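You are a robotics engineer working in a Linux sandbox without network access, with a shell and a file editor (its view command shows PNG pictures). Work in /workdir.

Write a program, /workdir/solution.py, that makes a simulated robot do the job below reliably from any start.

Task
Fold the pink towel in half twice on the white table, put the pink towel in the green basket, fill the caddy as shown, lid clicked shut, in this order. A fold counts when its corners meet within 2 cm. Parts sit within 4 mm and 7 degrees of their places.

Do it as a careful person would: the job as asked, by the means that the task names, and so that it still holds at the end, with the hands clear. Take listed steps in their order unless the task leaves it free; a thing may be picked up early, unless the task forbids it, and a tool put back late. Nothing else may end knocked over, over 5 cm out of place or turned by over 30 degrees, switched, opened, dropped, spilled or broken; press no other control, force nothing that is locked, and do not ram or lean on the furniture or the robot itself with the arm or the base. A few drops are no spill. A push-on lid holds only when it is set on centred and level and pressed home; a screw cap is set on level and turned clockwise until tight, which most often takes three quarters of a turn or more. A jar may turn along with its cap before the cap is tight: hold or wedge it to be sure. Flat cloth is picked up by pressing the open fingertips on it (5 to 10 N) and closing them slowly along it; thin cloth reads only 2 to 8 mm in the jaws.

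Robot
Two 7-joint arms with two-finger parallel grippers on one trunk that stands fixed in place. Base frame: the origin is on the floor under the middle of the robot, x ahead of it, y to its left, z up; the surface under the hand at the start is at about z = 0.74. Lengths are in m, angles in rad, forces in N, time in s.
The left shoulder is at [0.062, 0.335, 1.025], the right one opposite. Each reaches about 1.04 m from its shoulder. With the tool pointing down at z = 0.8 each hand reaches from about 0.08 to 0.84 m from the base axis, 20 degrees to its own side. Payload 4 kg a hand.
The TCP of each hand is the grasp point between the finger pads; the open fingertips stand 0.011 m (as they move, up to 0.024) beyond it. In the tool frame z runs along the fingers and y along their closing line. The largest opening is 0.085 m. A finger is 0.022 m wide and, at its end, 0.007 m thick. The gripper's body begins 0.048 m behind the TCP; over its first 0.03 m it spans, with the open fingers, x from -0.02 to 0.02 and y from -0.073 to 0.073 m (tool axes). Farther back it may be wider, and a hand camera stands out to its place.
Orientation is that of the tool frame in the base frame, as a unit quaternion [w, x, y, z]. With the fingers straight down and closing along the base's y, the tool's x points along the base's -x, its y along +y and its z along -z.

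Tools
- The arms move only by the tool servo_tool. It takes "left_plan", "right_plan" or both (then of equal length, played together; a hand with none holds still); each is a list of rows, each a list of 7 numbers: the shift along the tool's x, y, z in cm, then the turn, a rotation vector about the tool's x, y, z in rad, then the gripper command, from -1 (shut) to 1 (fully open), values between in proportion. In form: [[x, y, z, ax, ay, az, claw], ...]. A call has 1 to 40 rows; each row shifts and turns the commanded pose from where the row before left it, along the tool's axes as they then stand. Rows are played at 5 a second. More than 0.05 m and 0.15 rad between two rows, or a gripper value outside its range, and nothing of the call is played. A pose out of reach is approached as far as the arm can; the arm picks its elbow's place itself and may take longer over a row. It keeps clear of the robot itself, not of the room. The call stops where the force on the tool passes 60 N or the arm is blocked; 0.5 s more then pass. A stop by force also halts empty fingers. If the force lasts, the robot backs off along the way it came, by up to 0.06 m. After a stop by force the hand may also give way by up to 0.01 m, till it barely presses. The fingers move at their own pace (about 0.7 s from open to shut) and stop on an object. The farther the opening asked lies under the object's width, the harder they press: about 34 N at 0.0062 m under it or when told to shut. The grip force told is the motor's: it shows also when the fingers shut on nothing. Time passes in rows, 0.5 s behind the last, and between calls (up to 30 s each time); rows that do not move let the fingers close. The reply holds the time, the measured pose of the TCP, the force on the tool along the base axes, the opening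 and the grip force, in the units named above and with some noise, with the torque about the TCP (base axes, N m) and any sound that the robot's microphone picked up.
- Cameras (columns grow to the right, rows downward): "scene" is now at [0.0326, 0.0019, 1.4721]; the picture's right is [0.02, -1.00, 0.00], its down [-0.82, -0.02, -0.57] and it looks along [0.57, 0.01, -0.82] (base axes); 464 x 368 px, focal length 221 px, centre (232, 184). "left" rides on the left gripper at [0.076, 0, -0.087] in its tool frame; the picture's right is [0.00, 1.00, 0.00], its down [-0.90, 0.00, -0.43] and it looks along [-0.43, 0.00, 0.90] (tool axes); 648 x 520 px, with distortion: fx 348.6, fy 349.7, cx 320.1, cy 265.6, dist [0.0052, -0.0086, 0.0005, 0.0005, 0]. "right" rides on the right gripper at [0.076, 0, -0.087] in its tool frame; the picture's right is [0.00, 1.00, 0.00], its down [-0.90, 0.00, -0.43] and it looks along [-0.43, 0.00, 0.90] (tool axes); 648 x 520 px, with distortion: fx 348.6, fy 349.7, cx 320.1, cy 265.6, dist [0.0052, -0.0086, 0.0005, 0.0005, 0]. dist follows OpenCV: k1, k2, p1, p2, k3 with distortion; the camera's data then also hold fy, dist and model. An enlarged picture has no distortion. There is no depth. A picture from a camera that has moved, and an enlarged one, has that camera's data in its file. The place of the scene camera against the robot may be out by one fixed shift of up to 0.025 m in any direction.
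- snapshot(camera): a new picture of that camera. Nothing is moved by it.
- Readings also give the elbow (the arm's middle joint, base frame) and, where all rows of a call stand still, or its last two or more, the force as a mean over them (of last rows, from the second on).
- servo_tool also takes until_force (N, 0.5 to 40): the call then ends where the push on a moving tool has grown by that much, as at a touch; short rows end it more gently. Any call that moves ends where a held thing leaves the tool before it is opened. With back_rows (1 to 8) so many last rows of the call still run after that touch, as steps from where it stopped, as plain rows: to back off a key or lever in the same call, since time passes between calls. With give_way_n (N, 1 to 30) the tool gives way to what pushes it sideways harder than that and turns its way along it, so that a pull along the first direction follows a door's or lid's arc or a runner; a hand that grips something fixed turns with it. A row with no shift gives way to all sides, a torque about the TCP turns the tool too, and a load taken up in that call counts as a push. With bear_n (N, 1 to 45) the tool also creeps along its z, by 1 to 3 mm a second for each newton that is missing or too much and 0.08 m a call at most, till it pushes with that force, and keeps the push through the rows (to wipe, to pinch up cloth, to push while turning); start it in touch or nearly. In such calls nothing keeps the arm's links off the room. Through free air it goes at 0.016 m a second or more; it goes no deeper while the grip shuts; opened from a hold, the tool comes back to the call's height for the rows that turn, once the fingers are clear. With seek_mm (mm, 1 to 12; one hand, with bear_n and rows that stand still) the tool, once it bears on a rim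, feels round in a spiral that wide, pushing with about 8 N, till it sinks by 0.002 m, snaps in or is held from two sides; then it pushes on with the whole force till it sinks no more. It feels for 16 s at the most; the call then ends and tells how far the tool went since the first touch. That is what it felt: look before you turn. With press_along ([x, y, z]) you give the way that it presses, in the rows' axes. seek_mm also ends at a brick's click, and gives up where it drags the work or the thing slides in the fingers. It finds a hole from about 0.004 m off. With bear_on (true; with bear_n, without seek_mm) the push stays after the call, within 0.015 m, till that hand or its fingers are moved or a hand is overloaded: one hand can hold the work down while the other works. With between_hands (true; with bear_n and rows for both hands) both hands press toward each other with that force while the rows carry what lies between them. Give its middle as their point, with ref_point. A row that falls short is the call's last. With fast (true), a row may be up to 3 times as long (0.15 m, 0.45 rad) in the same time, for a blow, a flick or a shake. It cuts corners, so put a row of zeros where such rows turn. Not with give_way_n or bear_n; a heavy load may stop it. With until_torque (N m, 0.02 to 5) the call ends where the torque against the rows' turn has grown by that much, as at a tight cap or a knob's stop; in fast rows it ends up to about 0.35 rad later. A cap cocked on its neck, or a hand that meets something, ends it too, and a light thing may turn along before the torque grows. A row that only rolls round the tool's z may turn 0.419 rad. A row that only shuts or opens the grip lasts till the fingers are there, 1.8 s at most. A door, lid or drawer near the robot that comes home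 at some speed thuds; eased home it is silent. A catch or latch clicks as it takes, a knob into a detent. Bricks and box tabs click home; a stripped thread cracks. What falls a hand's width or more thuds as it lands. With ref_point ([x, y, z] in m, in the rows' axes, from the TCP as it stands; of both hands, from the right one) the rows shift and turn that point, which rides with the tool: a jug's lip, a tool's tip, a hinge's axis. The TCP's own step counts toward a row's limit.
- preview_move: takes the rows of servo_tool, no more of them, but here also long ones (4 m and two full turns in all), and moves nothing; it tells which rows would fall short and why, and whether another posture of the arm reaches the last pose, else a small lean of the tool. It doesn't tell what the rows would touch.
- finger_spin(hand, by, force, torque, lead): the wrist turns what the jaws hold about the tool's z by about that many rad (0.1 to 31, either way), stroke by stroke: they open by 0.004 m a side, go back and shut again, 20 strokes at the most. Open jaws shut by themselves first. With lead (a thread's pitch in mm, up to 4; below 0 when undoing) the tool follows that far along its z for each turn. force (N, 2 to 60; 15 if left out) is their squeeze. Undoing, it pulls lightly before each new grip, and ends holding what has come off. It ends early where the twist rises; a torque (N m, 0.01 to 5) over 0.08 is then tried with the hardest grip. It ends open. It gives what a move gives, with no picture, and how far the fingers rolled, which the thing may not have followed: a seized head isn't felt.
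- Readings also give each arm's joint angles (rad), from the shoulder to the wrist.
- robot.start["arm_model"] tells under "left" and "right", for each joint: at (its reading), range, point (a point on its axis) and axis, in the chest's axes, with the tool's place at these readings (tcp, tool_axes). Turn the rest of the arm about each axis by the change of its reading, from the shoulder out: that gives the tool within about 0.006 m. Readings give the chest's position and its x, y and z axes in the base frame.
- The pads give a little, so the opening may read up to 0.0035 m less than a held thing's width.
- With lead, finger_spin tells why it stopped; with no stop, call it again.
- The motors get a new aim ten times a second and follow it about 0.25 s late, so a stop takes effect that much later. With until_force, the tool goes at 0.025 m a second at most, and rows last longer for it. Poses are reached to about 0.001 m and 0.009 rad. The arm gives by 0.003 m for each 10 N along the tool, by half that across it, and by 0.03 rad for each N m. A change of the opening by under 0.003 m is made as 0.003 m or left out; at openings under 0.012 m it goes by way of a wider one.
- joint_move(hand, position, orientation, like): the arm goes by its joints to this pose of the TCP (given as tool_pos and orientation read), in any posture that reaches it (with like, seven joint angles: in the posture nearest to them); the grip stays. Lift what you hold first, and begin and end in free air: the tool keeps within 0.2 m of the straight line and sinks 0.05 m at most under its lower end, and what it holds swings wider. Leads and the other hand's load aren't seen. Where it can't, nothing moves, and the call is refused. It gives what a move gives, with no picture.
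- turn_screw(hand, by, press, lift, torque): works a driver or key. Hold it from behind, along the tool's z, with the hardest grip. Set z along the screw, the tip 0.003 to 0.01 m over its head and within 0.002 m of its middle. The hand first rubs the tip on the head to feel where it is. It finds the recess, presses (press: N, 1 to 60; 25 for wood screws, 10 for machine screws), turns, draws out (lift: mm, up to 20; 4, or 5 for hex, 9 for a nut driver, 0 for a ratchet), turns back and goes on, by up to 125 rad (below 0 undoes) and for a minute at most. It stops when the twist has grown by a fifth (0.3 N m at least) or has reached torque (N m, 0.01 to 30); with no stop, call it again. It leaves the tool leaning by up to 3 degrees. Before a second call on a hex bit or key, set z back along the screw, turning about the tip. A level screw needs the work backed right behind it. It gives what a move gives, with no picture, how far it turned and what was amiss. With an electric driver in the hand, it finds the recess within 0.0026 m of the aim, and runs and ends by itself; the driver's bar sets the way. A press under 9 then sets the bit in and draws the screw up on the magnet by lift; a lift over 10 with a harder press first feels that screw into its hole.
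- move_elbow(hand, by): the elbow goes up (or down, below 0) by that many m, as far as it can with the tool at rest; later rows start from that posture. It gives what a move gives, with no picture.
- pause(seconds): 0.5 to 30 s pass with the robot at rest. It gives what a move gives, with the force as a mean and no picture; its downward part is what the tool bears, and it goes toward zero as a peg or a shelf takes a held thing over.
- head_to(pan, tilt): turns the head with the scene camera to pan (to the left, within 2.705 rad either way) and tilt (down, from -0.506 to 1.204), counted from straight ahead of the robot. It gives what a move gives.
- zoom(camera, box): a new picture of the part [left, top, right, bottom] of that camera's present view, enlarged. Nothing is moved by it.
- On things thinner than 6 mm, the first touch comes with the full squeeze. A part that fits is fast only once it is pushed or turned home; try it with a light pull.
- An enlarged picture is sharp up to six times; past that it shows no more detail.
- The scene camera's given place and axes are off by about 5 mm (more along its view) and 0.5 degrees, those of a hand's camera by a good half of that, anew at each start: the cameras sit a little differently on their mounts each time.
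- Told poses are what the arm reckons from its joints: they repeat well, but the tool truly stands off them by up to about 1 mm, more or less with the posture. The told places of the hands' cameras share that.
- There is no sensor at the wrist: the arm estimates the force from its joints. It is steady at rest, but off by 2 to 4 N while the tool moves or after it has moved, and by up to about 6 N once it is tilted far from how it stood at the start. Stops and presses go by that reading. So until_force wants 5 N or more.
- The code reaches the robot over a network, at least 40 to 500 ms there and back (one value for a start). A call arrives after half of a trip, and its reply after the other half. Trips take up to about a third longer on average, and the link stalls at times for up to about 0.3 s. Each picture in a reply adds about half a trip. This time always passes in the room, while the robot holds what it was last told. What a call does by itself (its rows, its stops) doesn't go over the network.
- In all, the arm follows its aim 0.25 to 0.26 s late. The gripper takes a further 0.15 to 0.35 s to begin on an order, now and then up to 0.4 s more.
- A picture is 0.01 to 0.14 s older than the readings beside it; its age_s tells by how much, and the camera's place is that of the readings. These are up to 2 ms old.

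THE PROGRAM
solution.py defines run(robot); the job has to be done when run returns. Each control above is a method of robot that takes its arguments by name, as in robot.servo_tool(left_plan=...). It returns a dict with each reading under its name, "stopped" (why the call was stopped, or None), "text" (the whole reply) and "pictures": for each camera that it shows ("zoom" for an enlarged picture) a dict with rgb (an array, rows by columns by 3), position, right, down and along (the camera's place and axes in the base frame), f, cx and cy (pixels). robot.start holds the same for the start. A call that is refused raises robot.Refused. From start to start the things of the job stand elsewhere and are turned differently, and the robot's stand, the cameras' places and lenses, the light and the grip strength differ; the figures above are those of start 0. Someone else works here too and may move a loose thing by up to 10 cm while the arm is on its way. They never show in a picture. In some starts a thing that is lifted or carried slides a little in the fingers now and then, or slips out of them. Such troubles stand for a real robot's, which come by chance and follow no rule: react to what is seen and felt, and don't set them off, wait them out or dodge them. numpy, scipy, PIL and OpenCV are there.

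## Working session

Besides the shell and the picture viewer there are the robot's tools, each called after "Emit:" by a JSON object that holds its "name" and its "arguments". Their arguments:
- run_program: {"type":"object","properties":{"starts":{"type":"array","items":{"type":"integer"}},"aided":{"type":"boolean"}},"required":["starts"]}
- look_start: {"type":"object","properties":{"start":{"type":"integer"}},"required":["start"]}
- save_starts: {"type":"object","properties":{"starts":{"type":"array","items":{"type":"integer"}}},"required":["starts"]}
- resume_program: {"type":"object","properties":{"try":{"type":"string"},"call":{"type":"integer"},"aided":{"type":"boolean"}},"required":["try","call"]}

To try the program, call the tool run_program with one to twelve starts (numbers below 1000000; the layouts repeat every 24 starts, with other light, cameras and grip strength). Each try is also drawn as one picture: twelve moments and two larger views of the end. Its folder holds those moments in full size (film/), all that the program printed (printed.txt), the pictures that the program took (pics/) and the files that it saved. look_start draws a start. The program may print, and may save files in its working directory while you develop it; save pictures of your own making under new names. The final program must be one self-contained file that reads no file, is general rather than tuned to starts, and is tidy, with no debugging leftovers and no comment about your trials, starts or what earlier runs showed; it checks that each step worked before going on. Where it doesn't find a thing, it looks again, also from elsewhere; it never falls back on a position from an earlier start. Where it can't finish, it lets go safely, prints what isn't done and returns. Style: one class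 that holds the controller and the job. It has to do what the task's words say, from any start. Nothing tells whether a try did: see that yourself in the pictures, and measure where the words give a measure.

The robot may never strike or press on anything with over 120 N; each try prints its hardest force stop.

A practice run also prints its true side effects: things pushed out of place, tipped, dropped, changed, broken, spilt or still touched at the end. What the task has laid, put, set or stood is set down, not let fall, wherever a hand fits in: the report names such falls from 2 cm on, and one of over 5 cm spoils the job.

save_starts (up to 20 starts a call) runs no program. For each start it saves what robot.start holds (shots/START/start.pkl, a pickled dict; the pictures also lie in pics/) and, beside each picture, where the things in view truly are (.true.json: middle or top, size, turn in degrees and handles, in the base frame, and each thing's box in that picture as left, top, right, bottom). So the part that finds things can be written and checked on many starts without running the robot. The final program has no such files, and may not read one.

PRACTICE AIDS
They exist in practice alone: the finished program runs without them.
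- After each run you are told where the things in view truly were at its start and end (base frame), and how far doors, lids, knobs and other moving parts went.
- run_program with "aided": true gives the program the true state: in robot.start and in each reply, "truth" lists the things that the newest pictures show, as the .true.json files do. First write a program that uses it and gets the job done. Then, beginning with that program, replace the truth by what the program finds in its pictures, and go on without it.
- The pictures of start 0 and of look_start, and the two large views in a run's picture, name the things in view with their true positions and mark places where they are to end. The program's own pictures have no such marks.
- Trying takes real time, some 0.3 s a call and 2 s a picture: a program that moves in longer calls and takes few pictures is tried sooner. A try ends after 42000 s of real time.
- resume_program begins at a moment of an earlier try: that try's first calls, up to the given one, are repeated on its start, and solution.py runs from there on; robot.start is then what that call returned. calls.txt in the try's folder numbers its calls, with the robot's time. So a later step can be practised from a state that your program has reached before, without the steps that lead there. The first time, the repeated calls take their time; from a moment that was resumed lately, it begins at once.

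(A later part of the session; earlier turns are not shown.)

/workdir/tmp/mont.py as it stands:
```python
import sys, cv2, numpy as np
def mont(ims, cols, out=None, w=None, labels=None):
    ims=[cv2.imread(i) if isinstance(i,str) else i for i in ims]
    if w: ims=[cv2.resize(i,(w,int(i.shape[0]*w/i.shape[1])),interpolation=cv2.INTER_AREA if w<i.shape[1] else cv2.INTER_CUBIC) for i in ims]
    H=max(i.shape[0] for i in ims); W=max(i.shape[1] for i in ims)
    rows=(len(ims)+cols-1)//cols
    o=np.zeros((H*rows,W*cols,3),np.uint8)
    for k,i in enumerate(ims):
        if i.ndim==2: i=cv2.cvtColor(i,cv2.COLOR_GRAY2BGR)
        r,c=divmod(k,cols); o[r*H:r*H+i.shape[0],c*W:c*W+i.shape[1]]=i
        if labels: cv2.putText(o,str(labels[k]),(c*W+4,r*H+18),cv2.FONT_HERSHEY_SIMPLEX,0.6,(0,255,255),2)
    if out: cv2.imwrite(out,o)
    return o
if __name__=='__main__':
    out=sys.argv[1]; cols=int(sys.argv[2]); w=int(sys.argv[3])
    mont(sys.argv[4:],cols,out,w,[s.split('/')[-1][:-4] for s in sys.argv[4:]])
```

```bash
cd /workdir
mkdir -p src; cat > src/a_head.py <<'E'
"""Folds the pink towel twice, puts it into the green basket and fills the wash caddy."""
import math

import cv2
import numpy as np
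from scipy import ndimage, optimize
from scipy.spatial.transform import Rotation

HANDS = ("left", "right")
OTHER = {"left": "right", "right": "left"}
SIDE = {"left": 1.0, "right": -1.0}
UP = np.array([0.0, 0.0, 1.0])

# The robot.
FULL_OPENING = 0.085
WRIST_TO_TCP = 0.3095
ARM_REACH = 0.715
CAMERA_PLACE = np.array([0.076, 0.0, -0.087])
CAMERA_LEAN = 0.445
TRAVEL_Z = 1.0


def unit(v):
    v = np.asarray(v, float)
    return v / max(np.linalg.norm(v), 1e-12)


def wrap(angle, period=2 * math.pi):
    return (angle + period / 2) % period - period / 2


def heading(v):
    return math.atan2(v[1], v[0])


def way(angle):
    return np.array([math.cos(angle), math.sin(angle)])


def across(v):
    return np.array([-v[1], v[0]])


def at(xy, z):
    return np.array([xy[0], xy[1], z], float)


def turn(vector):
    return Rotation.from_rotvec(vector).as_matrix()


def turn_vector(matrix):
    return Rotation.from_matrix(matrix).as_rotvec()


def tool_axes(yaw, lean=(0.0, 0.0)):
    """A downward tool whose camera stands out towards yaw; lean swings the fingers that way (rad)."""
    return turn([lean[1], -lean[0], 0]) @ turn([0, 0, yaw]) @ np.diag([1.0, -1.0, -1.0])


def yaw_and_lean(axes):
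    lean = unit(axes[:2, 2]) * math.acos(np.clip(-axes[2, 2], -1, 1))
    return heading((turn([-lean[1], lean[0], 0]) @ axes)[:, 0]), lean


def claw(opening):
    return float(np.clip(2 * opening / FULL_OPENING - 1, -1, 1))
E
cat > src/c_motion.py <<'E'


class Job:
    """The controller of both arms and the job that they do."""

    def __init__(self, robot):
        self.robot = robot
        self.state = dict(robot.start)
        self.opening = {hand: FULL_OPENING for hand in HANDS}
        self.shoulder = {hand: np.array([0.06, 0.33 * SIDE[hand], self.state["chest position"][2]])
                         for hand in HANDS}

    # ------------------------------------------------------------------ motion

    def call(self, name, **arguments):
        reply = getattr(self.robot, name)(**arguments)
        self.state.update(reply)
        return reply

    def pose(self, hand):
        w, x, y, z = self.state[hand + "_orientation"]
        return np.array(self.state[hand + "_tool_pos"]), Rotation.from_quat([x, y, z, w]).as_matrix()

    def gap(self, hand):
        return self.state[hand + "_opening"]

    def wrist_roll(self, hand, place, axes):
        """How far the last joint is from the middle of its range in a pose, with the elbow up."""
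        wrist = place - WRIST_TO_TCP * axes[:, 2] - self.shoulder[hand]
        return wrap(yaw_and_lean(axes)[0] - heading(wrist))

    def spare_reach(self, hand, place, axes):
        return ARM_REACH - np.linalg.norm(place - WRIST_TO_TCP * axes[:, 2] - self.shoulder[hand])

    def lean_to_reach(self, hand, place, yaw, lean=(0.0, 0.0)):
        """The tool's axes, leant outward no more than the arm needs to get there."""
        outward = unit((place - self.shoulder[hand])[:2])
        for extra in np.arange(0, 1.0, 0.02):
            axes = tool_axes(yaw, np.add(lean, extra * outward))
            if self.spare_reach(hand, place, axes) > 0:
                break
        return axes

    def leg(self, hand, start, goal, roll):
        """Poses between two poses, as a function of 0..1, turning the way that the wrist allows."""
        (yaw0, lean0), (yaw1, lean1) = yaw_and_lean(start[1]), yaw_and_lean(goal[1])
        swing = wrap(yaw1 - yaw0)
        end_roll = roll + swing + wrap(self.wrist_roll(hand, *goal) - self.wrist_roll(hand, *start) - swing)
        if abs(end_roll) > math.pi and abs(swing) > 0.5:
            swing -= math.copysign(2 * math.pi, end_roll)
            end_roll = wrap(end_roll)

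        def between(s):
            return (start[0] + s * (goal[0] - start[0]),
                    tool_axes(yaw0 + s * swing, lean0 + s * (lean1 - lean0)))

        return between, math.hypot(swing, np.linalg.norm(lean1 - lean0)), end_roll

    def follow(self, paths, step=0.04, rows=1, rest=0, **options):
        """Leads the hands through their waypoints (place, axes, opening); None keeps a value."""
        plans = {hand: [] for hand in paths}
        now = {hand: (*self.pose(hand), self.opening[hand]) for hand in paths}
        roll = {hand: -SIDE[hand] * self.state[hand + "_joint angles"][6] for hand in paths}
        for waypoints in zip(*paths.values()):
            legs, count = {}, rows
            for hand, waypoint in zip(paths, waypoints):
                goal = [old if new is None else new for old, new in zip(now[hand], waypoint)]
                between, angle, roll[hand] = self.leg(hand, now[hand][:2], goal[:2], roll[hand])
                count = max(count, math.ceil(np.linalg.norm(goal[0] - now[hand][0]) / step),
                            math.ceil(angle / 0.14))
                legs[hand] = between, now[hand][2], goal[2]
                now[hand] = goal
            for hand, (between, first, last) in legs.items():
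                for i in range(count):
                    (place, axes), (next_place, next_axes) = between(i / count), between((i + 1) / count)
                    plans[hand].append([*(100 * axes.T @ (next_place - place)), *turn_vector(axes.T @ next_axes),
                                        claw(first + (last - first) * (i + 1) / count)])
        for plan in plans.values():
            plan += [[0.0] * 6 + plan[-1][6:]] * rest
        for first in range(0, len(next(iter(plans.values()))), 40):
            part = {hand: np.array(plan[first:first + 40]).tolist() for hand, plan in plans.items()}
            reply = self.call("servo_tool", **{hand + "_plan": plan for hand, plan in part.items()}, **options)
            for hand, plan in part.items():
                self.opening[hand] = (plan[-1][6] + 1) / 2 * FULL_OPENING
            if reply["stopped"]:
                break
        return reply["stopped"]

    def move(self, hand, place=None, axes=None, opening=None, **options):
        return self.follow({hand: [(place, axes, opening)]}, **options)

    def shift(self, hand, by, **options):
        return self.move(hand, self.pose(hand)[0] + by, **options)

    def posture(self, hand, place, axes):
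        """Joint angles that reach a pose with the elbow up."""
        wrist = place - WRIST_TO_TCP * axes[:, 2] - self.shoulder[hand]
        upper, lower = 0.4208, 0.3143
        span = min(np.linalg.norm(wrist), upper + lower - 0.002)
        bend = math.acos((span ** 2 - upper ** 2 - lower ** 2) / (2 * upper * lower))
        lift = math.acos(wrist[2] / np.linalg.norm(wrist)) - math.asin(lower * math.sin(bend) / span)
        dip = math.pi - lift - bend - float(yaw_and_lean(axes)[1] @ unit(wrist[:2]))
        return [-SIDE[hand] * heading(wrist), lift, 0.0, bend, 0.0, dip,
                -SIDE[hand] * self.wrist_roll(hand, place, axes)]

    def swing(self, hand, place, axes):
        """Goes by the joints to a pose in free air, and puts the elbow up."""
        x, y, z, w = Rotation.from_matrix(axes).as_quat()
        try:
            self.call("joint_move", hand=hand, position=[float(v) for v in place],
                      orientation=[float(v) for v in (w, x, y, z)],
                      like=[float(v) for v in self.posture(hand, place, axes)])
        except self.robot.Refused:
            self.move(hand, place, axes)
E
cat > dev/dbg.py <<'E'

import os, time, pickle
class Dev(Job):
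    def __init__(s,robot):
        s.t0=time.time(); s.calls=0; s.logf=open('log.txt','w'); super().__init__(robot)
        for h in HANDS:
            if s.state[h+'_opening']<0.083: s.opening[h]=0. if s.state[h+'_gripper_force']>3 else s.state[h+'_opening']
    def log(s,*a):
        np.set_printoptions(precision=4,suppress=True,linewidth=200)
        print('[%d %.0fs r%.0f]'%(s.calls,s.state['time'],time.time()-s.t0),*a,file=s.logf,flush=True)
    def call(s,name,**k):
        s.calls+=1; r=super().call(name,**k)
        extra=[l for l in r['text'].split('\n') if not l.startswith(('left_','right_','chest','head','time','taken','left joints allow','right joints allow')) and 'cx and cy' not in l]
        if extra: s.log('  >',name,[e[:170] for e in extra])
        return r
    def show(s,tag,*hands):
        r=s.state
        for h in hands or HANDS: s.log(tag,h[0],r[h+'_tool_pos'],'F',r[h+'_force'],'gap',r[h+'_opening'],r[h+'_gripper_force'],'elb',np.round(r[h+'_elbow'],2),'q7',r[h+'_joint angles'][6])
    def T(s,name):
        for t in s.state['truth']:
            if t['name']==name and ('centre' in t or 'table' in name): return t
    def pic(s,tag,cam,box=None):
        p=s.call('snapshot',camera=cam)['pictures'][cam] if box is None else s.call('zoom',camera=cam,box=[float(b) for b in box])['pictures']['zoom']
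        os.makedirs('my',exist_ok=True); n='my/%03d_%s'%(s.calls,tag)
        cv2.imwrite(n+'.png',p['rgb'][:,:,::-1]); pickle.dump(({k:v for k,v in p.items() if k!='rgb'},s.state.get('truth'),{h:s.pose(h) for h in HANDS},cam),open(n+'.pkl','wb'))
        return p
    def szoom(s,tag,P,half=0.25):
        c=s.robot.start['pictures']['scene']; d=np.asarray(P)-c['position']; z=d@c['along']
        u,v=c['cx']+c['f']*(d@c['right'])/z,c['cy']+c['f']*(d@c['down'])/z; w=c['f']*half/z
        return s.pic(tag,'scene',[max(u-w,0),max(v-w*.79,0),min(u+w,464),min(v+w*.79,368)])
def variant():
    import fcntl
    for i in range(100):
        try:
            os.mkdir('/tmp/variant_%s_%d'%(TAG,i)); return i
        except FileExistsError: pass
E
cat > dev/build.sh <<'E'
#!/bin/bash
cd /workdir; if [ $# -gt 0 ]; then (cat src/[a-y]_*.py dev/dbg.py; echo "TAG='$(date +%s)'"; cat "$@") > solution.py; else cat src/*.py > solution.py; fi; python3 -m py_compile solution.py
E
chmod +x dev/build.sh
cat > dev/e4.py <<'E'
def run(robot):
    s=Dev(robot); V=variant(); s.log('variant',V,os.getcwd())
    tab=s.T('white table')['top']; xe=tab[0]-0.4
    c=s.T('wash caddy'); cp=np.array(c['centre']); cy=math.radians(c['yaw'])
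    tr=np.array(s.T('grey toiletries tray')['centre']); bk=np.array(s.T('green basket')['centre'])
    s.swing('left',np.array([0.36,0.27,1.08]),tool_axes(0)); s.swing('right',np.array([0.4,-0.3,1.08]),tool_axes(0)); s.show('ready')
    y=min((cy,cy+math.pi),key=lambda a:abs(wrap(a-0.6)))
    R=tool_axes(y,0.2*way(y)*np.sign(way(y)@way(0.6)))
    s.follow({'right':[(at(cp-[0.1,0.05,0],1.0),R,None),(at(cp,0.86),R,None)]}); s.move('right',at(cp,0.86),R)
    s.move('right',at(cp,0.77),step=0.02); s.move('right',opening=0)
    R2=tool_axes(y,0.2*way(y)*np.sign(way(y)@way(0.6)))
    s.follow({'right':[(at(cp,0.85),R,None),(at(cp-[0.15,0.05,0],1.0),R,None),(np.array([0.45,tr[1]-0.33,1.0]),R2,None),(np.array([0.45,tr[1]-0.33,0.79]),R2,None)]})
    s.move('right',np.array([0.45,tr[1]-0.33,0.77]),step=0.01); s.move('right',opening=0.085); s.shift('right',0.25*UP)
    def corners(tag):
        s.szoom(tag,[xe+0.15,ym,0.76]); C=np.array(s.T('pink towel')['own_corners']); s.log(tag,C.tolist(),'open',s.T('pink towel')['lies_open'],'top',s.T('pink towel')['top_z']); return C
    ym=(bk[1]-0.13+tr[1]+0.14)/2+0.01
    C=corners('start'); mid=np.array(s.T('pink towel')['centre'])
    W=[0.03,0.04,0.05,0.04][V%4]; INS=[0.01,0.012,0.02,0.025][V%4]; ZP=0.7635
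    def pinch(G,w,z=ZP):
        s.follow({h:[(at(p,0.80),R,w)] for h,(p,R) in G.items()})
        s.follow({h:[(at(p,0.775),R,w),(at(p,z),R,w)] for h,(p,R) in G.items()},step=0.009); s.show('pressed',*G)
        s.follow({h:[(None,None,0.)] for h in G},rows=5,rest=2); s.show('closed',*G)
    G={}
    for h,k in (('left',1),('right',2)):
        d=unit((mid-C[k])[:2]); yaw=min((heading(d)+math.pi/2,heading(d)-math.pi/2),key=lambda a:abs(wrap(a+SIDE[h]*0.6)))
        G[h]=(C[k][:2]+0.022*d,tool_axes(yaw))
    s.follow({h:[(at(p,1.0),R,0.04),(at(p,0.86),R,0.04)] for h,(p,R) in G.items()}); s.show('above')
    pinch(G,0.04)
    YAW={'left':-1.571,'right':1.571}
    def both(x,half,z,lean=0.,w=None,y=None):
        y=ym if y is None else y
        return {h:(np.array([x,y+SIDE[h]*half,z]),s.lean_to_reach(h,np.array([x,y+SIDE[h]*half,z]),YAW[h],(lean,0)),w) for h in HANDS}
    def run2(L,**k): return s.follow({h:[q[h] for q in L] for h in HANDS},**k)
    YAW={'left':-1.2,'right':1.2}
    run2([both(xe+0.14,0.11,0.9),both(xe+0.2,0.11,1.03)],step=0.03); s.show('hang'); corners('hang')
    run2([both(xe+0.34,0.11,1.02),both(xe+0.33,0.11,0.98),both(xe+0.12,0.11,0.80),both(xe+0.05,0.11,0.772)],step=0.025); s.show('laid')
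    s.follow({h:[(None,None,0.04)] for h in HANDS},rest=1)
    run2([both(xe+0.0,0.13,0.80),both(xe-0.03,0.2,0.98)])
    C=corners('flat'); s.log('sides',[round(float(np.linalg.norm(C[i]-C[i-1])),4) for i in range(4)])
    e=unit((C[1]-C[2])[:2]); f=-across(e)
    YAW={'left':heading(-e),'right':heading(e)}
    G={'left':(C[1][:2]-0.016*e+INS*f,tool_axes(YAW['left'])),'right':(C[2][:2]+0.016*e+INS*f,tool_axes(YAW['right']))}
    s.follow({h:[(at(p,0.9),R,W)] for h,(p,R) in G.items()}); s.show('above2')
    pinch(G,W); s.pic('pinL','left'); s.pic('pinR','right'); corners('pinched')
    half=np.linalg.norm(G['left'][0]-G['right'][0])/2
    x0=xe+0.05-0.09
    run2([both(xe+0.03,half,0.80),both(x0,half,0.82)],step=0.025); C=corners('dragged'); s.pic('dragL','left'); s.show('dragged')
    far=(C[0][:2]+C[3][:2])/2; e=unit((C[0]-C[3])[:2]); f=-across(e)
    def arc(a,z,lean=0.,w=None): return {h:(at(far+a*f+SIDE[h]*half*e,z),tool_axes(heading(-SIDE[h]*e),lean*f),w) for h in HANDS}
    LEAN=[0,-0.35][V//4%2]
    run2([arc(-0.17,0.86),arc(-0.11,0.865),arc(-0.06,0.83,LEAN/2),arc(-0.02,0.785,LEAN),arc(-0.012,0.775,LEAN)],step=0.025); s.show('folded'); corners('held'); s.pic('foldL','left')
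    s.follow({h:[(None,None,0.03)] for h in HANDS},rest=1)
    run2([arc(0.0,0.80,LEAN),arc(0.0,0.95)]); s.pic('relL','left')
    s.follow({h:[(np.array([0.36,ym+0.25*SIDE[h],1.05]),tool_axes(0),None)] for h in HANDS})
    C=corners('fold1'); s.log('ERR1',C[1]-C[0],C[2]-C[3])
    a=(C[2][:2]+C[3][:2])/2-0.065*f; b=(C[0][:2]+C[1][:2])/2-0.065*f; e=unit(b-a)
    h='right'; R=tool_axes(heading(f)); G={h:(a+(INS+0.005)*e,R)}
    s.follow({h:[(at(p,0.9),R,W)] for h,(p,R) in G.items()})
    pinch(G,W+0.01); s.pic('pin2',h); corners('pinched2')
    R1=tool_axes(heading(f),LEAN*e)
    s.follow({h:[(at(b-0.22*e,0.82),R,None),(at(b-0.17*e,0.86),R,None),(at(b-0.11*e,0.865),R,None),(at(b-0.06*e,0.835),R1,None),(at(b-0.02*e,0.795),R1,None),(at(b-0.012*e,0.785),R1,None)]},step=0.025); s.show('folded2',h); corners('held2'); s.pic('fold2',h)
    s.move(h,opening=0.035,rest=1); s.follow({h:[(at(b,0.82),R1,None),(at(b,0.95),R,None)]}); s.pic('rel2',h)
    s.move(h,np.array([0.36,ym-0.25,1.05])); C=corners('fold2'); s.log('ERR2',max(np.linalg.norm(p-q) for p in C for q in C))
E
dev/build.sh dev/e4.py
```

```text
(no output)
```

Emit:
{"name": "run_program", "arguments": {"starts": [19,43,67,91,115,139,163,187], "aided": true}}

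```text
start 19: the program ran to its end; ended at 119 s after 53 calls; force stops 0; side effects: hand towel on the floor; picture: runs/007_start19/film.png
truly, at the start (base frame, m): pink towel middle [0.47, 0.057, 0.757], its own corners [[0.499, 0.067, 0.743], [0.405, 0.148, 0.744], [0.394, -0.081, 0.743], [0.578, -0.05, 0.752]], 44% lying open; white table top [0.73, -0.26, 0.74], turned -90.0 degrees; green basket top [0.451, 0.39, 0.744], turned -89.0 degrees; wash caddy middle [0.629, 0.034, 0.758], turned -96.0 degrees; blue soap dish middle [0.436, -0.233, 0.754], turned -103.0 degrees; yellow soap middle [0.412, -0.343, 0.757], turned -103.0 degrees; red tooth mug middle [0.645, -0.253, 0.788], turned -41.0 degrees; toothpaste tube middle [0.491, -0.387, 0.806], turned -52.0 degrees; wooden comb middle [0.556, -0.377, 0.819], turned -103.0 degrees; orange toothbrush middle [0.606, -0.403, 0.833], turned -103.0 degrees; soap dish lid middle [0.533, -0.273, 0.755], turned 32.0 degrees; grey toiletries tray middle [0.517, -0.307, 0.762], turned -103.0 degrees; green basket middle [0.451, 0.39, 0.76], turned -89.0 degrees
truly, at the end (base frame, m): pink towel middle [0.27, -0.165, 0.019], its own corners [[0.372, -0.187, 0.003], [0.301, -0.127, 0.003], [0.255, -0.215, 0.003], [0.287, -0.186, 0.003]], 33% lying open; green basket top [0.451, 0.39, 0.744], turned -89.0 degrees; wash caddy middle [0.45, -0.637, 0.758], turned -96.0 degrees; blue soap dish middle [0.436, -0.233, 0.754], turned -103.0 degrees; yellow soap middle [0.412, -0.343, 0.757], turned -103.0 degrees; red tooth mug middle [0.645, -0.253, 0.788], turned -41.0 degrees; toothpaste tube middle [0.491, -0.387, 0.806], turned -52.0 degrees; wooden comb middle [0.556, -0.377,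 0.819], turned -103.0 degrees; orange toothbrush middle [0.606, -0.403, 0.833], turned -103.0 degrees; soap dish lid middle [0.533, -0.273, 0.755], turned 32.0 degrees; green basket middle [0.451, 0.39, 0.76], turned -89.0 degrees; grey toiletries tray middle [0.517, -0.307, 0.762], turned -103.0 degrees

start 43: the program ran to its end; ended at 132 s after 54 calls; force stops 0; side effects: none; picture: runs/007_start43/film.png
truly, at the start (base frame, m): pink towel middle [0.47, 0.057, 0.757], its own corners [[0.499, 0.067, 0.743], [0.405, 0.149, 0.744], [0.394, -0.081, 0.743], [0.578, -0.05, 0.752]], 44% lying open; white table top [0.73, -0.26, 0.74], turned -90.0 degrees; green basket top [0.451, 0.39, 0.744], turned -88.0 degrees; wash caddy middle [0.629, 0.035, 0.758], turned -96.0 degrees; blue soap dish middle [0.437, -0.232, 0.754], turned -103.0 degrees; yellow soap middle [0.412, -0.343, 0.757], turned -103.0 degrees; red tooth mug middle [0.645, -0.253, 0.788], turned -41.0 degrees; toothpaste tube middle [0.491, -0.387, 0.806], turned -52.0 degrees; wooden comb middle [0.557, -0.377, 0.819], turned -103.0 degrees; orange toothbrush middle [0.606, -0.403, 0.833], turned -103.0 degrees; soap dish lid middle [0.533, -0.273, 0.755], turned 32.0 degrees; grey toiletries tray middle [0.517, -0.307, 0.762], turned -103.0 degrees; green basket middle [0.451, 0.39, 0.76], turned -88.0 degrees; wash caddy leaflet middle [0.843, -0.02, 0.873], turned -83.0 degrees
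truly, at the end (base frame, m): pink towel middle [0.439, 0.101, 0.753], its own corners [[0.537, 0.133, 0.754], [0.458, 0.134, 0.757], [0.373, 0.139, 0.776], [0.475, -0.028, 0.744]], 38% lying open; green basket top [0.451, 0.39, 0.744], turned -88.0 degrees; wash caddy middle [0.574, 0.018, 0.758], turned -92.0 degrees; blue soap dish middle [0.437, -0.232, 0.754], turned -103.0 degrees; yellow soap middle [0.412, -0.343, 0.757], turned -103.0 degrees; red tooth mug middle [0.645, -0.253, 0.788], turned -41.0 degrees; toothpaste tube middle [0.476, -0.486, 0.751], turned -38.0 degrees; soap dish lid middle [0.533, -0.273, 0.755], turned 32.0 degrees; green basket middle [0.451, 0.39, 0.76], turned -88.0 degrees; grey toiletries tray middle [0.517, -0.307, 0.762], turned -103.0 degrees

start 67: the program crashed; ended at 0 s after 0 calls; force stops 0; side effects: none; picture: runs/007_start67/film.png
truly, at the start (base frame, m): pink towel middle [0.47, 0.057, 0.757], its own corners [[0.499, 0.067, 0.743], [0.405, 0.149, 0.744], [0.394, -0.081, 0.743], [0.578, -0.05, 0.752]], 44% lying open; green basket top [0.451, 0.39, 0.744], turned -88.0 degrees; wash caddy middle [0.629, 0.035, 0.758], turned -96.0 degrees; blue soap dish middle [0.437, -0.232, 0.754], turned -103.0 degrees; yellow soap middle [0.412, -0.343, 0.757], turned -103.0 degrees; red tooth mug middle [0.645, -0.253, 0.788], turned -41.0 degrees; toothpaste tube middle [0.491, -0.387, 0.806], turned -52.0 degrees; wooden comb middle [0.557, -0.377, 0.819], turned -103.0 degrees; orange toothbrush middle [0.606, -0.403, 0.833], turned -103.0 degrees; soap dish lid middle [0.533, -0.273, 0.755], turned 32.0 degrees; green basket middle [0.451, 0.39, 0.76], turned -88.0 degrees; grey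 toiletries tray middle [0.517, -0.307, 0.762], turned -103.0 degrees; wash caddy leaflet middle [0.843, -0.02, 0.873], turned -83.0 degrees
truly, at the end (base frame, m): pink towel middle [0.47, 0.057, 0.757], its own corners [[0.499, 0.067, 0.743], [0.405, 0.149, 0.744], [0.394, -0.081, 0.743], [0.578, -0.05, 0.752]], 44% lying open; green basket top [0.451, 0.39, 0.744], turned -88.0 degrees; wash caddy middle [0.629, 0.035, 0.758], turned -96.0 degrees; blue soap dish middle [0.437, -0.232, 0.754], turned -103.0 degrees; yellow soap middle [0.412, -0.343, 0.757], turned -103.0 degrees; red tooth mug middle [0.645, -0.253, 0.788], turned -41.0 degrees; toothpaste tube middle [0.491, -0.387, 0.806], turned -52.0 degrees; wooden comb middle [0.557, -0.377, 0.819], turned -103.0 degrees; orange toothbrush middle [0.606, -0.403, 0.833], turned -103.0 degrees; soap dish lid middle [0.533, -0.273, 0.755], turned 32.0 degrees; green basket middle [0.451, 0.39, 0.76], turned -88.0 degrees; grey toiletries tray middle [0.517, -0.307, 0.762], turned -103.0 degrees; wash caddy leaflet middle [0.843, -0.02, 0.873], turned -83.0 degrees
Traceback (most recent call last):
  File "solution.py", line 221, in run
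    tab=s.T('white table')['top']; xe=tab[0]-0.4
        ~~~~~~~~~~~~~~~~~~^^^^^^^
TypeError: 'NoneType' object is not subscriptable

start 91: the program ran to its end; ended at 117 s after 53 calls; force stops 1, the hardest at 65 N; side effects: none; picture: runs/007_start91/film.png
truly, at the start (base frame, m): pink towel middle [0.47, 0.057, 0.757], its own corners [[0.499, 0.067, 0.743], [0.405, 0.149, 0.744], [0.394, -0.081, 0.743], [0.578, -0.05, 0.752]], 44% lying open; white table top [0.73, -0.26, 0.74], turned -90.0 degrees; green basket top [0.451, 0.39, 0.744], turned -88.0 degrees; wash caddy middle [0.629, 0.035, 0.758], turned -96.0 degrees; blue soap dish middle [0.437, -0.232, 0.754], turned -103.0 degrees; yellow soap middle [0.412, -0.343, 0.757], turned -103.0 degrees; red tooth mug middle [0.645, -0.253, 0.788], turned -41.0 degrees; toothpaste tube middle [0.491, -0.387, 0.806], turned -52.0 degrees; wooden comb middle [0.557, -0.377, 0.819], turned -103.0 degrees; orange toothbrush middle [0.606, -0.403, 0.833], turned -103.0 degrees; soap dish lid middle [0.533, -0.273, 0.755], turned 32.0 degrees; grey toiletries tray middle [0.517, -0.307, 0.762], turned -103.0 degrees; green basket middle [0.451, 0.39, 0.76], turned -88.0 degrees; wash caddy leaflet middle [0.843, -0.02, 0.873], turned -83.0 degrees
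truly, at the end (base frame, m): pink towel middle [0.397, 0.112, 0.748], its own corners [[0.534, 0.186, 0.755], [0.297, 0.096, 0.741], [0.285, 0.071, 0.737], [0.429, -0.019, 0.745]], 49% lying open; green basket top [0.451, 0.39, 0.744], turned -88.0 degrees; wash caddy middle [0.45, -0.638, 0.758], turned -96.0 degrees; blue soap dish middle [0.437, -0.232, 0.754], turned -103.0 degrees; yellow soap middle [0.412, -0.343, 0.757], turned -103.0 degrees; red tooth mug middle [0.645, -0.253, 0.788], turned -41.0 degrees; toothpaste tube middle [0.491, -0.387, 0.806], turned -52.0 degrees; wooden comb middle [0.557, -0.377, 0.819], turned -103.0 degrees; soap dish lid middle [0.533, -0.273, 0.755], turned 32.0 degrees; green basket middle [0.451, 0.39, 0.76], turned -88.0 degrees; grey toiletries tray middle [0.517, -0.307, 0.762], turned -103.0 degrees

start 115: the program ran to its end; ended at 137 s after 53 calls; force stops 1, the hardest at 66 N; side effects: none; picture: runs/007_start115/film.png
truly, at the start (base frame, m): pink towel middle [0.47, 0.057, 0.757], its own corners [[0.499, 0.067, 0.743], [0.405, 0.148, 0.744], [0.394, -0.081, 0.743], [0.578, -0.05, 0.752]], 44% lying open; white table top [0.73, -0.26, 0.74], turned -90.0 degrees; green basket top [0.451, 0.39, 0.744], turned -89.0 degrees; wash caddy middle [0.629, 0.034, 0.758], turned -96.0 degrees; blue soap dish middle [0.436, -0.233, 0.754], turned -103.0 degrees; yellow soap middle [0.412, -0.343, 0.757], turned -103.0 degrees; red tooth mug middle [0.645, -0.253, 0.788], turned -41.0 degrees; toothpaste tube middle [0.491, -0.387, 0.806], turned -52.0 degrees; wooden comb middle [0.556, -0.377, 0.819], turned -103.0 degrees; orange toothbrush middle [0.606, -0.403, 0.833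], turned -103.0 degrees; soap dish lid middle [0.533, -0.273, 0.755], turned 32.0 degrees; grey toiletries tray middle [0.517, -0.307, 0.762], turned -103.0 degrees; green basket middle [0.451, 0.39, 0.76], turned -89.0 degrees; wash caddy leaflet middle [0.843, -0.02, 0.873], turned -83.0 degrees
truly, at the end (base frame, m): pink towel middle [0.382, 0.137, 0.745], its own corners [[0.474, 0.262, 0.75], [0.27, 0.133, 0.702], [0.267, 0.19, 0.696], [0.393, 0.015, 0.746]], 47% lying open; green basket top [0.451, 0.39, 0.744], turned -89.0 degrees; wash caddy middle [0.452, -0.636, 0.758], turned -96.0 degrees; blue soap dish middle [0.436, -0.233, 0.754], turned -103.0 degrees; yellow soap middle [0.412, -0.343, 0.757], turned -103.0 degrees; red tooth mug middle [0.645, -0.253, 0.788], turned -41.0 degrees; toothpaste tube middle [0.491, -0.387, 0.806], turned -52.0 degrees; wooden comb middle [0.556, -0.377, 0.819], turned -103.0 degrees; soap dish lid middle [0.533, -0.273, 0.755], turned 32.0 degrees; green basket middle [0.451, 0.39, 0.76], turned -89.0 degrees; grey toiletries tray middle [0.517, -0.307, 0.762], turned -103.0 degrees

start 139: the program ran to its end; ended at 139 s after 53 calls; force stops 2, the hardest at 71 N; side effects: none; picture: runs/007_start139/film.png
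truly, at the start (base frame, m): pink towel middle [0.47, 0.057, 0.757], its own corners [[0.499, 0.067, 0.743], [0.405, 0.149, 0.744], [0.394, -0.081, 0.743], [0.578, -0.05, 0.752]], 44% lying open; white table top [0.73, -0.26, 0.74], turned -90.0 degrees; green basket top [0.451, 0.39, 0.744], turned -88.0 degrees; wash caddy middle [0.629, 0.035, 0.758], turned -96.0 degrees; blue soap dish middle [0.437, -0.232, 0.754], turned -103.0 degrees; yellow soap middle [0.412, -0.343, 0.757], turned -103.0 degrees; red tooth mug middle [0.645, -0.253, 0.788], turned -41.0 degrees; toothpaste tube middle [0.491, -0.387, 0.806], turned -52.0 degrees; wooden comb middle [0.557, -0.377, 0.819], turned -103.0 degrees; soap dish lid middle [0.533, -0.273, 0.755], turned 32.0 degrees; grey toiletries tray middle [0.517, -0.307, 0.762], turned -103.0 degrees; green basket middle [0.451, 0.39, 0.76], turned -88.0 degrees
truly, at the end (base frame, m): pink towel middle [0.49, 0.136, 0.754], its own corners [[0.571, 0.23, 0.749], [0.55, 0.165, 0.751], [0.555, 0.156, 0.749], [0.564, 0.196, 0.749]], 31% lying open; green basket top [0.451, 0.39, 0.744], turned -88.0 degrees; wash caddy middle [0.449, -0.637, 0.758], turned -96.0 degrees; blue soap dish middle [0.437, -0.232, 0.754], turned -103.0 degrees; yellow soap middle [0.412, -0.343, 0.757], turned -103.0 degrees; red tooth mug middle [0.645, -0.253, 0.788], turned -41.0 degrees; toothpaste tube middle [0.491, -0.387, 0.806], turned -52.0 degrees; wooden comb middle [0.557, -0.377, 0.819], turned -103.0 degrees; soap dish lid middle [0.533, -0.273, 0.755], turned 32.0 degrees; green basket middle [0.451, 0.39, 0.76], turned -88.0 degrees; grey toiletries tray middle [0.517, -0.307, 0.762], turned -103.0 degrees

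start 163: the program ran to its end; ended at 122 s after 53 calls; force stops 3, the hardest at 82 N; side effects: hand towel on the floor; picture: runs/007_start163/film.png
truly, at the start (base frame, m): pink towel middle [0.47, 0.057, 0.757], its own corners [[0.499, 0.067, 0.743], [0.405, 0.149, 0.744], [0.394, -0.081, 0.743], [0.578, -0.05, 0.752]], 44% lying open; white table top [0.73, -0.26, 0.74], turned -90.0 degrees; green basket top [0.451, 0.39, 0.744], turned -88.0 degrees; wash caddy middle [0.629, 0.035, 0.758], turned -96.0 degrees; blue soap dish middle [0.437, -0.232, 0.754], turned -103.0 degrees; yellow soap middle [0.412, -0.343, 0.757], turned -103.0 degrees; red tooth mug middle [0.645, -0.253, 0.788], turned -41.0 degrees; toothpaste tube middle [0.491, -0.387, 0.806], turned -52.0 degrees; wooden comb middle [0.557, -0.377, 0.819], turned -103.0 degrees; orange toothbrush middle [0.606, -0.403, 0.833], turned -103.0 degrees; soap dish lid middle [0.533, -0.273, 0.755], turned 32.0 degrees; grey toiletries tray middle [0.517, -0.307, 0.762], turned -103.0 degrees; green basket middle [0.451, 0.39, 0.76], turned -88.0 degrees; wash caddy leaflet middle [0.843, -0.02, 0.873], turned -83.0 degrees
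truly, at the end (base frame, m): pink towel middle [0.276, 0.205, 0.011], its own corners [[0.23, 0.247, 0.023], [0.245, 0.128, 0.021], [0.413, 0.292, 0.01], [0.393, 0.09, 0.003]], 45% lying open; green basket top [0.451, 0.39, 0.744], turned -88.0 degrees; wash caddy middle [0.45, -0.638, 0.758], turned -96.0 degrees; blue soap dish middle [0.437, -0.232, 0.754], turned -103.0 degrees; yellow soap middle [0.412, -0.343, 0.757], turned -103.0 degrees; red tooth mug middle [0.645, -0.253, 0.788], turned -41.0 degrees; toothpaste tube middle [0.491, -0.387, 0.806], turned -52.0 degrees; wooden comb middle [0.557, -0.377, 0.819], turned -103.0 degrees; soap dish lid middle [0.533, -0.273, 0.755], turned 32.0 degrees; green basket middle [0.451, 0.39, 0.76], turned -88.0 degrees; grey toiletries tray middle [0.517, -0.307, 0.762], turned -103.0 degrees

start 187: the program ran to its end; ended at 107 s after 53 calls; force stops 0; side effects: none; picture: runs/007_start187/film.png
truly, at the start (base frame, m): pink towel middle [0.47, 0.057, 0.757], its own corners [[0.499, 0.067, 0.743], [0.405, 0.149, 0.744], [0.394, -0.081, 0.743], [0.578, -0.05, 0.752]], 44% lying open; white table top [0.73, -0.26, 0.74], turned -90.0 degrees; green basket top [0.451, 0.39, 0.744], turned -88.0 degrees; wash caddy middle [0.629, 0.035, 0.758], turned -96.0 degrees; blue soap dish middle [0.437, -0.232, 0.754], turned -103.0 degrees; yellow soap middle [0.412, -0.343, 0.757], turned -103.0 degrees; red tooth mug middle [0.645, -0.253, 0.788], turned -41.0 degrees; toothpaste tube middle [0.491, -0.387, 0.806], turned -52.0 degrees; wooden comb middle [0.557, -0.377, 0.819], turned -103.0 degrees; orange toothbrush middle [0.606, -0.403, 0.833], turned -103.0 degrees;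 soap dish lid middle [0.533, -0.273, 0.755], turned 32.0 degrees; grey toiletries tray middle [0.517, -0.307, 0.762], turned -103.0 degrees; green basket middle [0.451, 0.39, 0.76], turned -88.0 degrees
truly, at the end (base frame, m): pink towel middle [0.384, 0.128, 0.751], its own corners [[0.49, 0.234, 0.747], [0.315, 0.157, 0.673], [0.412, 0.205, 0.749], [0.416, 0.2, 0.76]], 38% lying open; green basket top [0.451, 0.39, 0.744], turned -88.0 degrees; wash caddy middle [0.45, -0.637, 0.758], turned -97.0 degrees; blue soap dish middle [0.437, -0.232, 0.754], turned -103.0 degrees; yellow soap middle [0.412, -0.343, 0.757], turned -103.0 degrees; red tooth mug middle [0.645, -0.253, 0.788], turned -41.0 degrees; toothpaste tube middle [0.491, -0.387, 0.806], turned -52.0 degrees; wooden comb middle [0.557, -0.377, 0.819], turned -103.0 degrees; soap dish lid middle [0.533, -0.273, 0.755], turned 32.0 degrees; green basket middle [0.451, 0.39, 0.76], turned -88.0 degrees; grey toiletries tray middle [0.517, -0.307, 0.762], turned -103.0 degrees
```

```bash
cd /workdir; for D in runs/007*; do echo $D $(head -1 $D/log.txt); done; cut -c1-230 runs/007_start187/log.txt; P=runs/007_start187/my; python3 tmp/mont.py tmp/a.png 5 390 $P/*.png
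```

```text
runs/007_start115 [0 0s r0] variant 2 /workdir/runs/007_start115
runs/007_start139 [0 0s r0] variant 0 /workdir/runs/007_start139
runs/007_start163 [0 0s r0] variant 7 /workdir/runs/007_start163
runs/007_start187 [0 0s r0] variant 4 /workdir/runs/007_start187
runs/007_start19 [0 0s r0] variant 6 /workdir/runs/007_start19
runs/007_start43 [0 0s r0] variant 1 /workdir/runs/007_start43
runs/007_start67 [0 0s r0] variant 3 /workdir/runs/007_start67
runs/007_start91 [0 0s r0] variant 5 /workdir/runs/007_start91
[0 0s r0] variant 4 /workdir/runs/007_start187
[2 17s r37] ready l [0.3601, 0.2702, 1.08] F [1.2, 1.0, -0.7] gap 0.085 0.1 elb [0.06 0.34 1.45] q7 -0.194
[2 17s r37] ready r [0.3999, -0.2997, 1.0802] F [-1.2, 1.3, -1.6] gap 0.085 0.0 elb [ 0.09 -0.34  1.44] q7 -0.087
[11 35s r102] start [[0.499, 0.067, 0.743], [0.405, 0.149, 0.744], [0.394, -0.081, 0.743], [0.58, -0.051, 0.746]] open 0.44 top 0.799
[12 40s r114] above l [0.4189, 0.1299, 0.8609] F [-0.7, 0.8, -0.3] gap 0.0398 0.0 elb [0.24 0.25 1.4 ] q7 -1.147
[12 40s r114] above r [0.403, -0.0617, 0.8595] F [0.0, 1.7, -0.3] gap 0.0398 0.1 elb [ 0.15 -0.08  1.35] q7 -0.541
[14 42s r139] pressed l [0.4204, 0.1286, 0.77] F [0.0, -0.7, 10.6] gap 0.0421 2.4 elb [0.29 0.21 1.36] q7 -1.15
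[14 42s r139] pressed r [0.4049, -0.0606, 0.7661] F [-3.6, 0.4, 5.2] gap 0.0402 0.0 elb [ 0.19 -0.04  1.3 ] q7 -0.386
[15 51s r298] closed l [0.4209, 0.1283, 0.7726] F [1.4, -1.6, 14.3] gap 0.0066 15.2 elb [0.29 0.22 1.36] q7 -1.152
[15 51s r298] closed r [0.4062, -0.0601, 0.7676] F [-0.7, 3.7, 9.2] gap 0.007 4.0 elb [ 0.19 -0.04  1.31] q7 -0.387
[16 55s r345] hang l [0.5299, 0.1639, 1.0216] F [0.1, -7.1, -2.0] gap 0.0047 21.1 elb [0.28 0.34 1.38] q7 0.607
[16 55s r345] hang r [0.5284, -0.0495, 1.0268] F [-0.7, 7.6, -0.8] gap 0.0027 20.5 elb [ 0.24 -0.16  1.37] q7 0.873
[17 55s r346] hang [[0.567, 0.182, 0.767], [0.581, 0.166, 0.991], [0.529, -0.048, 0.993], [0.6, -0.03, 0.783]] open 0.13 top 1.012
[18 61s r407] laid l [0.3843, 0.1653, 0.7745] F [2.6, -9.2, 3.8] gap 0.0051 20.8 elb [0.31 0.3  1.36] q7 0.136
[18 61s r407] laid r [0.3837, -0.0528, 0.7745] F [1.5, 11.5, 5.1] gap 0.0027 20.6 elb [ 0.22 -0.11  1.35] q7 0.937
[21 66s r452] flat [[0.541, 0.235, 0.747], [0.291, 0.239, 0.726], [0.303, -0.021, 0.723], [0.546, -0.028, 0.746]] open 0.79 top 0.768
[21 66s r452] sides [0.263, 0.2509, 0.2603, 0.2442]
[22 67s r457] above2 l [0.3023, 0.2228, 0.9001] F [-0.3, 1.7, -0.3] gap 0.03 0.1 elb [0.14 0.36 1.44] q7 0.859
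[22 67s r457] above2 r [0.3131, -0.0049, 0.8984] F [-0.9, -1.6, -1.8] gap 0.03 0.1 elb [ 0.12 -0.16  1.4 ] q7 0.946
[24 70s r469] pressed l [0.3023, 0.2235, 0.7666] F [0.5, 0.2, 8.3] gap 0.0304 0.1 elb [0.28 0.29 1.38] q7 0.34
[24 70s r469] pressed r [0.3132, -0.0036, 0.7665] F [0.2, -0.9, 5.1] gap 0.0304 0.2 elb [ 0.18 -0.09  1.35] q7 1.094
[25 78s r531] closed l [0.3018, 0.2237, 0.7638] F [-0.2, -0.1, -0.6] gap 0.0 17.1 elb [0.28 0.29 1.38] q7 0.34
[25 78s r531] closed r [0.3136, -0.0033, 0.7669] F [0.7, 0.5, 5.4] gap 0.0059 4.0 elb [ 0.18 -0.09  1.35] q7 1.098
[28 78s r536] pinched [[0.525, 0.241, 0.747], [0.287, 0.237, 0.706], [0.312, -0.024, 0.737], [0.535, -0.023, 0.746]] open 0.76 top 0.767
[30 80s r552] dragged [[0.513, 0.199, 0.748], [0.302, 0.211, 0.684], [0.288, -0.079, 0.787], [0.5, -0.084, 0.746]] open 0.78 top 0.803
[31 80s r554] dragged l [0.2897, 0.1703, 0.8197] F [1.1, 1.2, -1.4] gap 0.0 17.1 elb [0.23 0.31 1.41] q7 0.368
[31 80s r554] dragged r [0.2898, -0.0585, 0.8173] F [0.0, 1.3, -0.9] gap 0.0059 3.7 elb [ 0.15 -0.15  1.39] q7 1.087
[32 84s r582] folded l [0.4998, 0.1719, 0.7747] F [-1.1, 0.3, 0.8] gap 0.0 16.8 elb [0.42 0.35 1.24] q7 0.99
[32 84s r582] folded r [0.4882, -0.0546, 0.7748] F [-2.7, 1.0, 0.6] gap 0.0059 5.1 elb [ 0.35 -0.13  1.25] q7 1.328
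[33 84s r585] held [[0.487, 0.239, 0.748], [0.322, 0.137, 0.678], [0.475, -0.074, 0.749], [0.506, -0.086, 0.745]] open 0.61 top 0.772
[39 90s r625] fold1 [[0.486, 0.241, 0.748], [0.321, 0.139, 0.677], [0.494, -0.076, 0.771], [0.505, -0.086, 0.745]] open 0.61 top 0.771
[39 90s r625] ERR1 [-0.165 -0.102 -0.071] [-0.011  0.01   0.026]
[42 96s r651] pressed r [0.4297, -0.0629, 0.7686] F [-1.3, -0.1, 9.8] gap 0.0398 1.2 elb [ 0.23 -0.08  1.32] q7 -0.077
[43 99s r683] closed r [0.4301, -0.0605, 0.7696] F [-2.4, 2.8, 11.6] gap 0.0105 18.6 elb [ 0.23 -0.08  1.32] q7 -0.08
[45 99s r687] pinched2 [[0.487, 0.239, 0.747], [0.322, 0.134, 0.679], [0.48, -0.085, 0.774], [0.499, -0.095, 0.744]] open 0.61 top 0.775
[46 102s r717]   > servo_tool ['right hand out of reach, approached as far as the arm can: row 12 (row 12: the arm would meet the other arm; short by 0.017 m and 0.105 rad)']
[46 102s r717] folded2 r [0.363, 0.1213, 0.8362] F [0.4, 0.9, 1.9] gap 0.0082 13.7 elb [0.11 0.02 1.26] q7 -0.785
[47 102s r719] held2 [[0.49, 0.234, 0.747], [0.315, 0.156, 0.673], [0.412, 0.141, 0.844], [0.397, 0.065, 0.78]] open 0.37 top 0.844
[50 104s r738]   > servo_tool ['right hand out of reach, approached as far as the arm can: row 1 (row 1: the arm would meet the other arm; short by 0.039 m and 0.052 rad)']
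[53 107s r761] fold2 [[0.49, 0.234, 0.747], [0.315, 0.157, 0.673], [0.412, 0.205, 0.749], [0.416, 0.2, 0.76]] open 0.38 top 0.781
[53 107s r761] ERR2 0.20501219475923863
```

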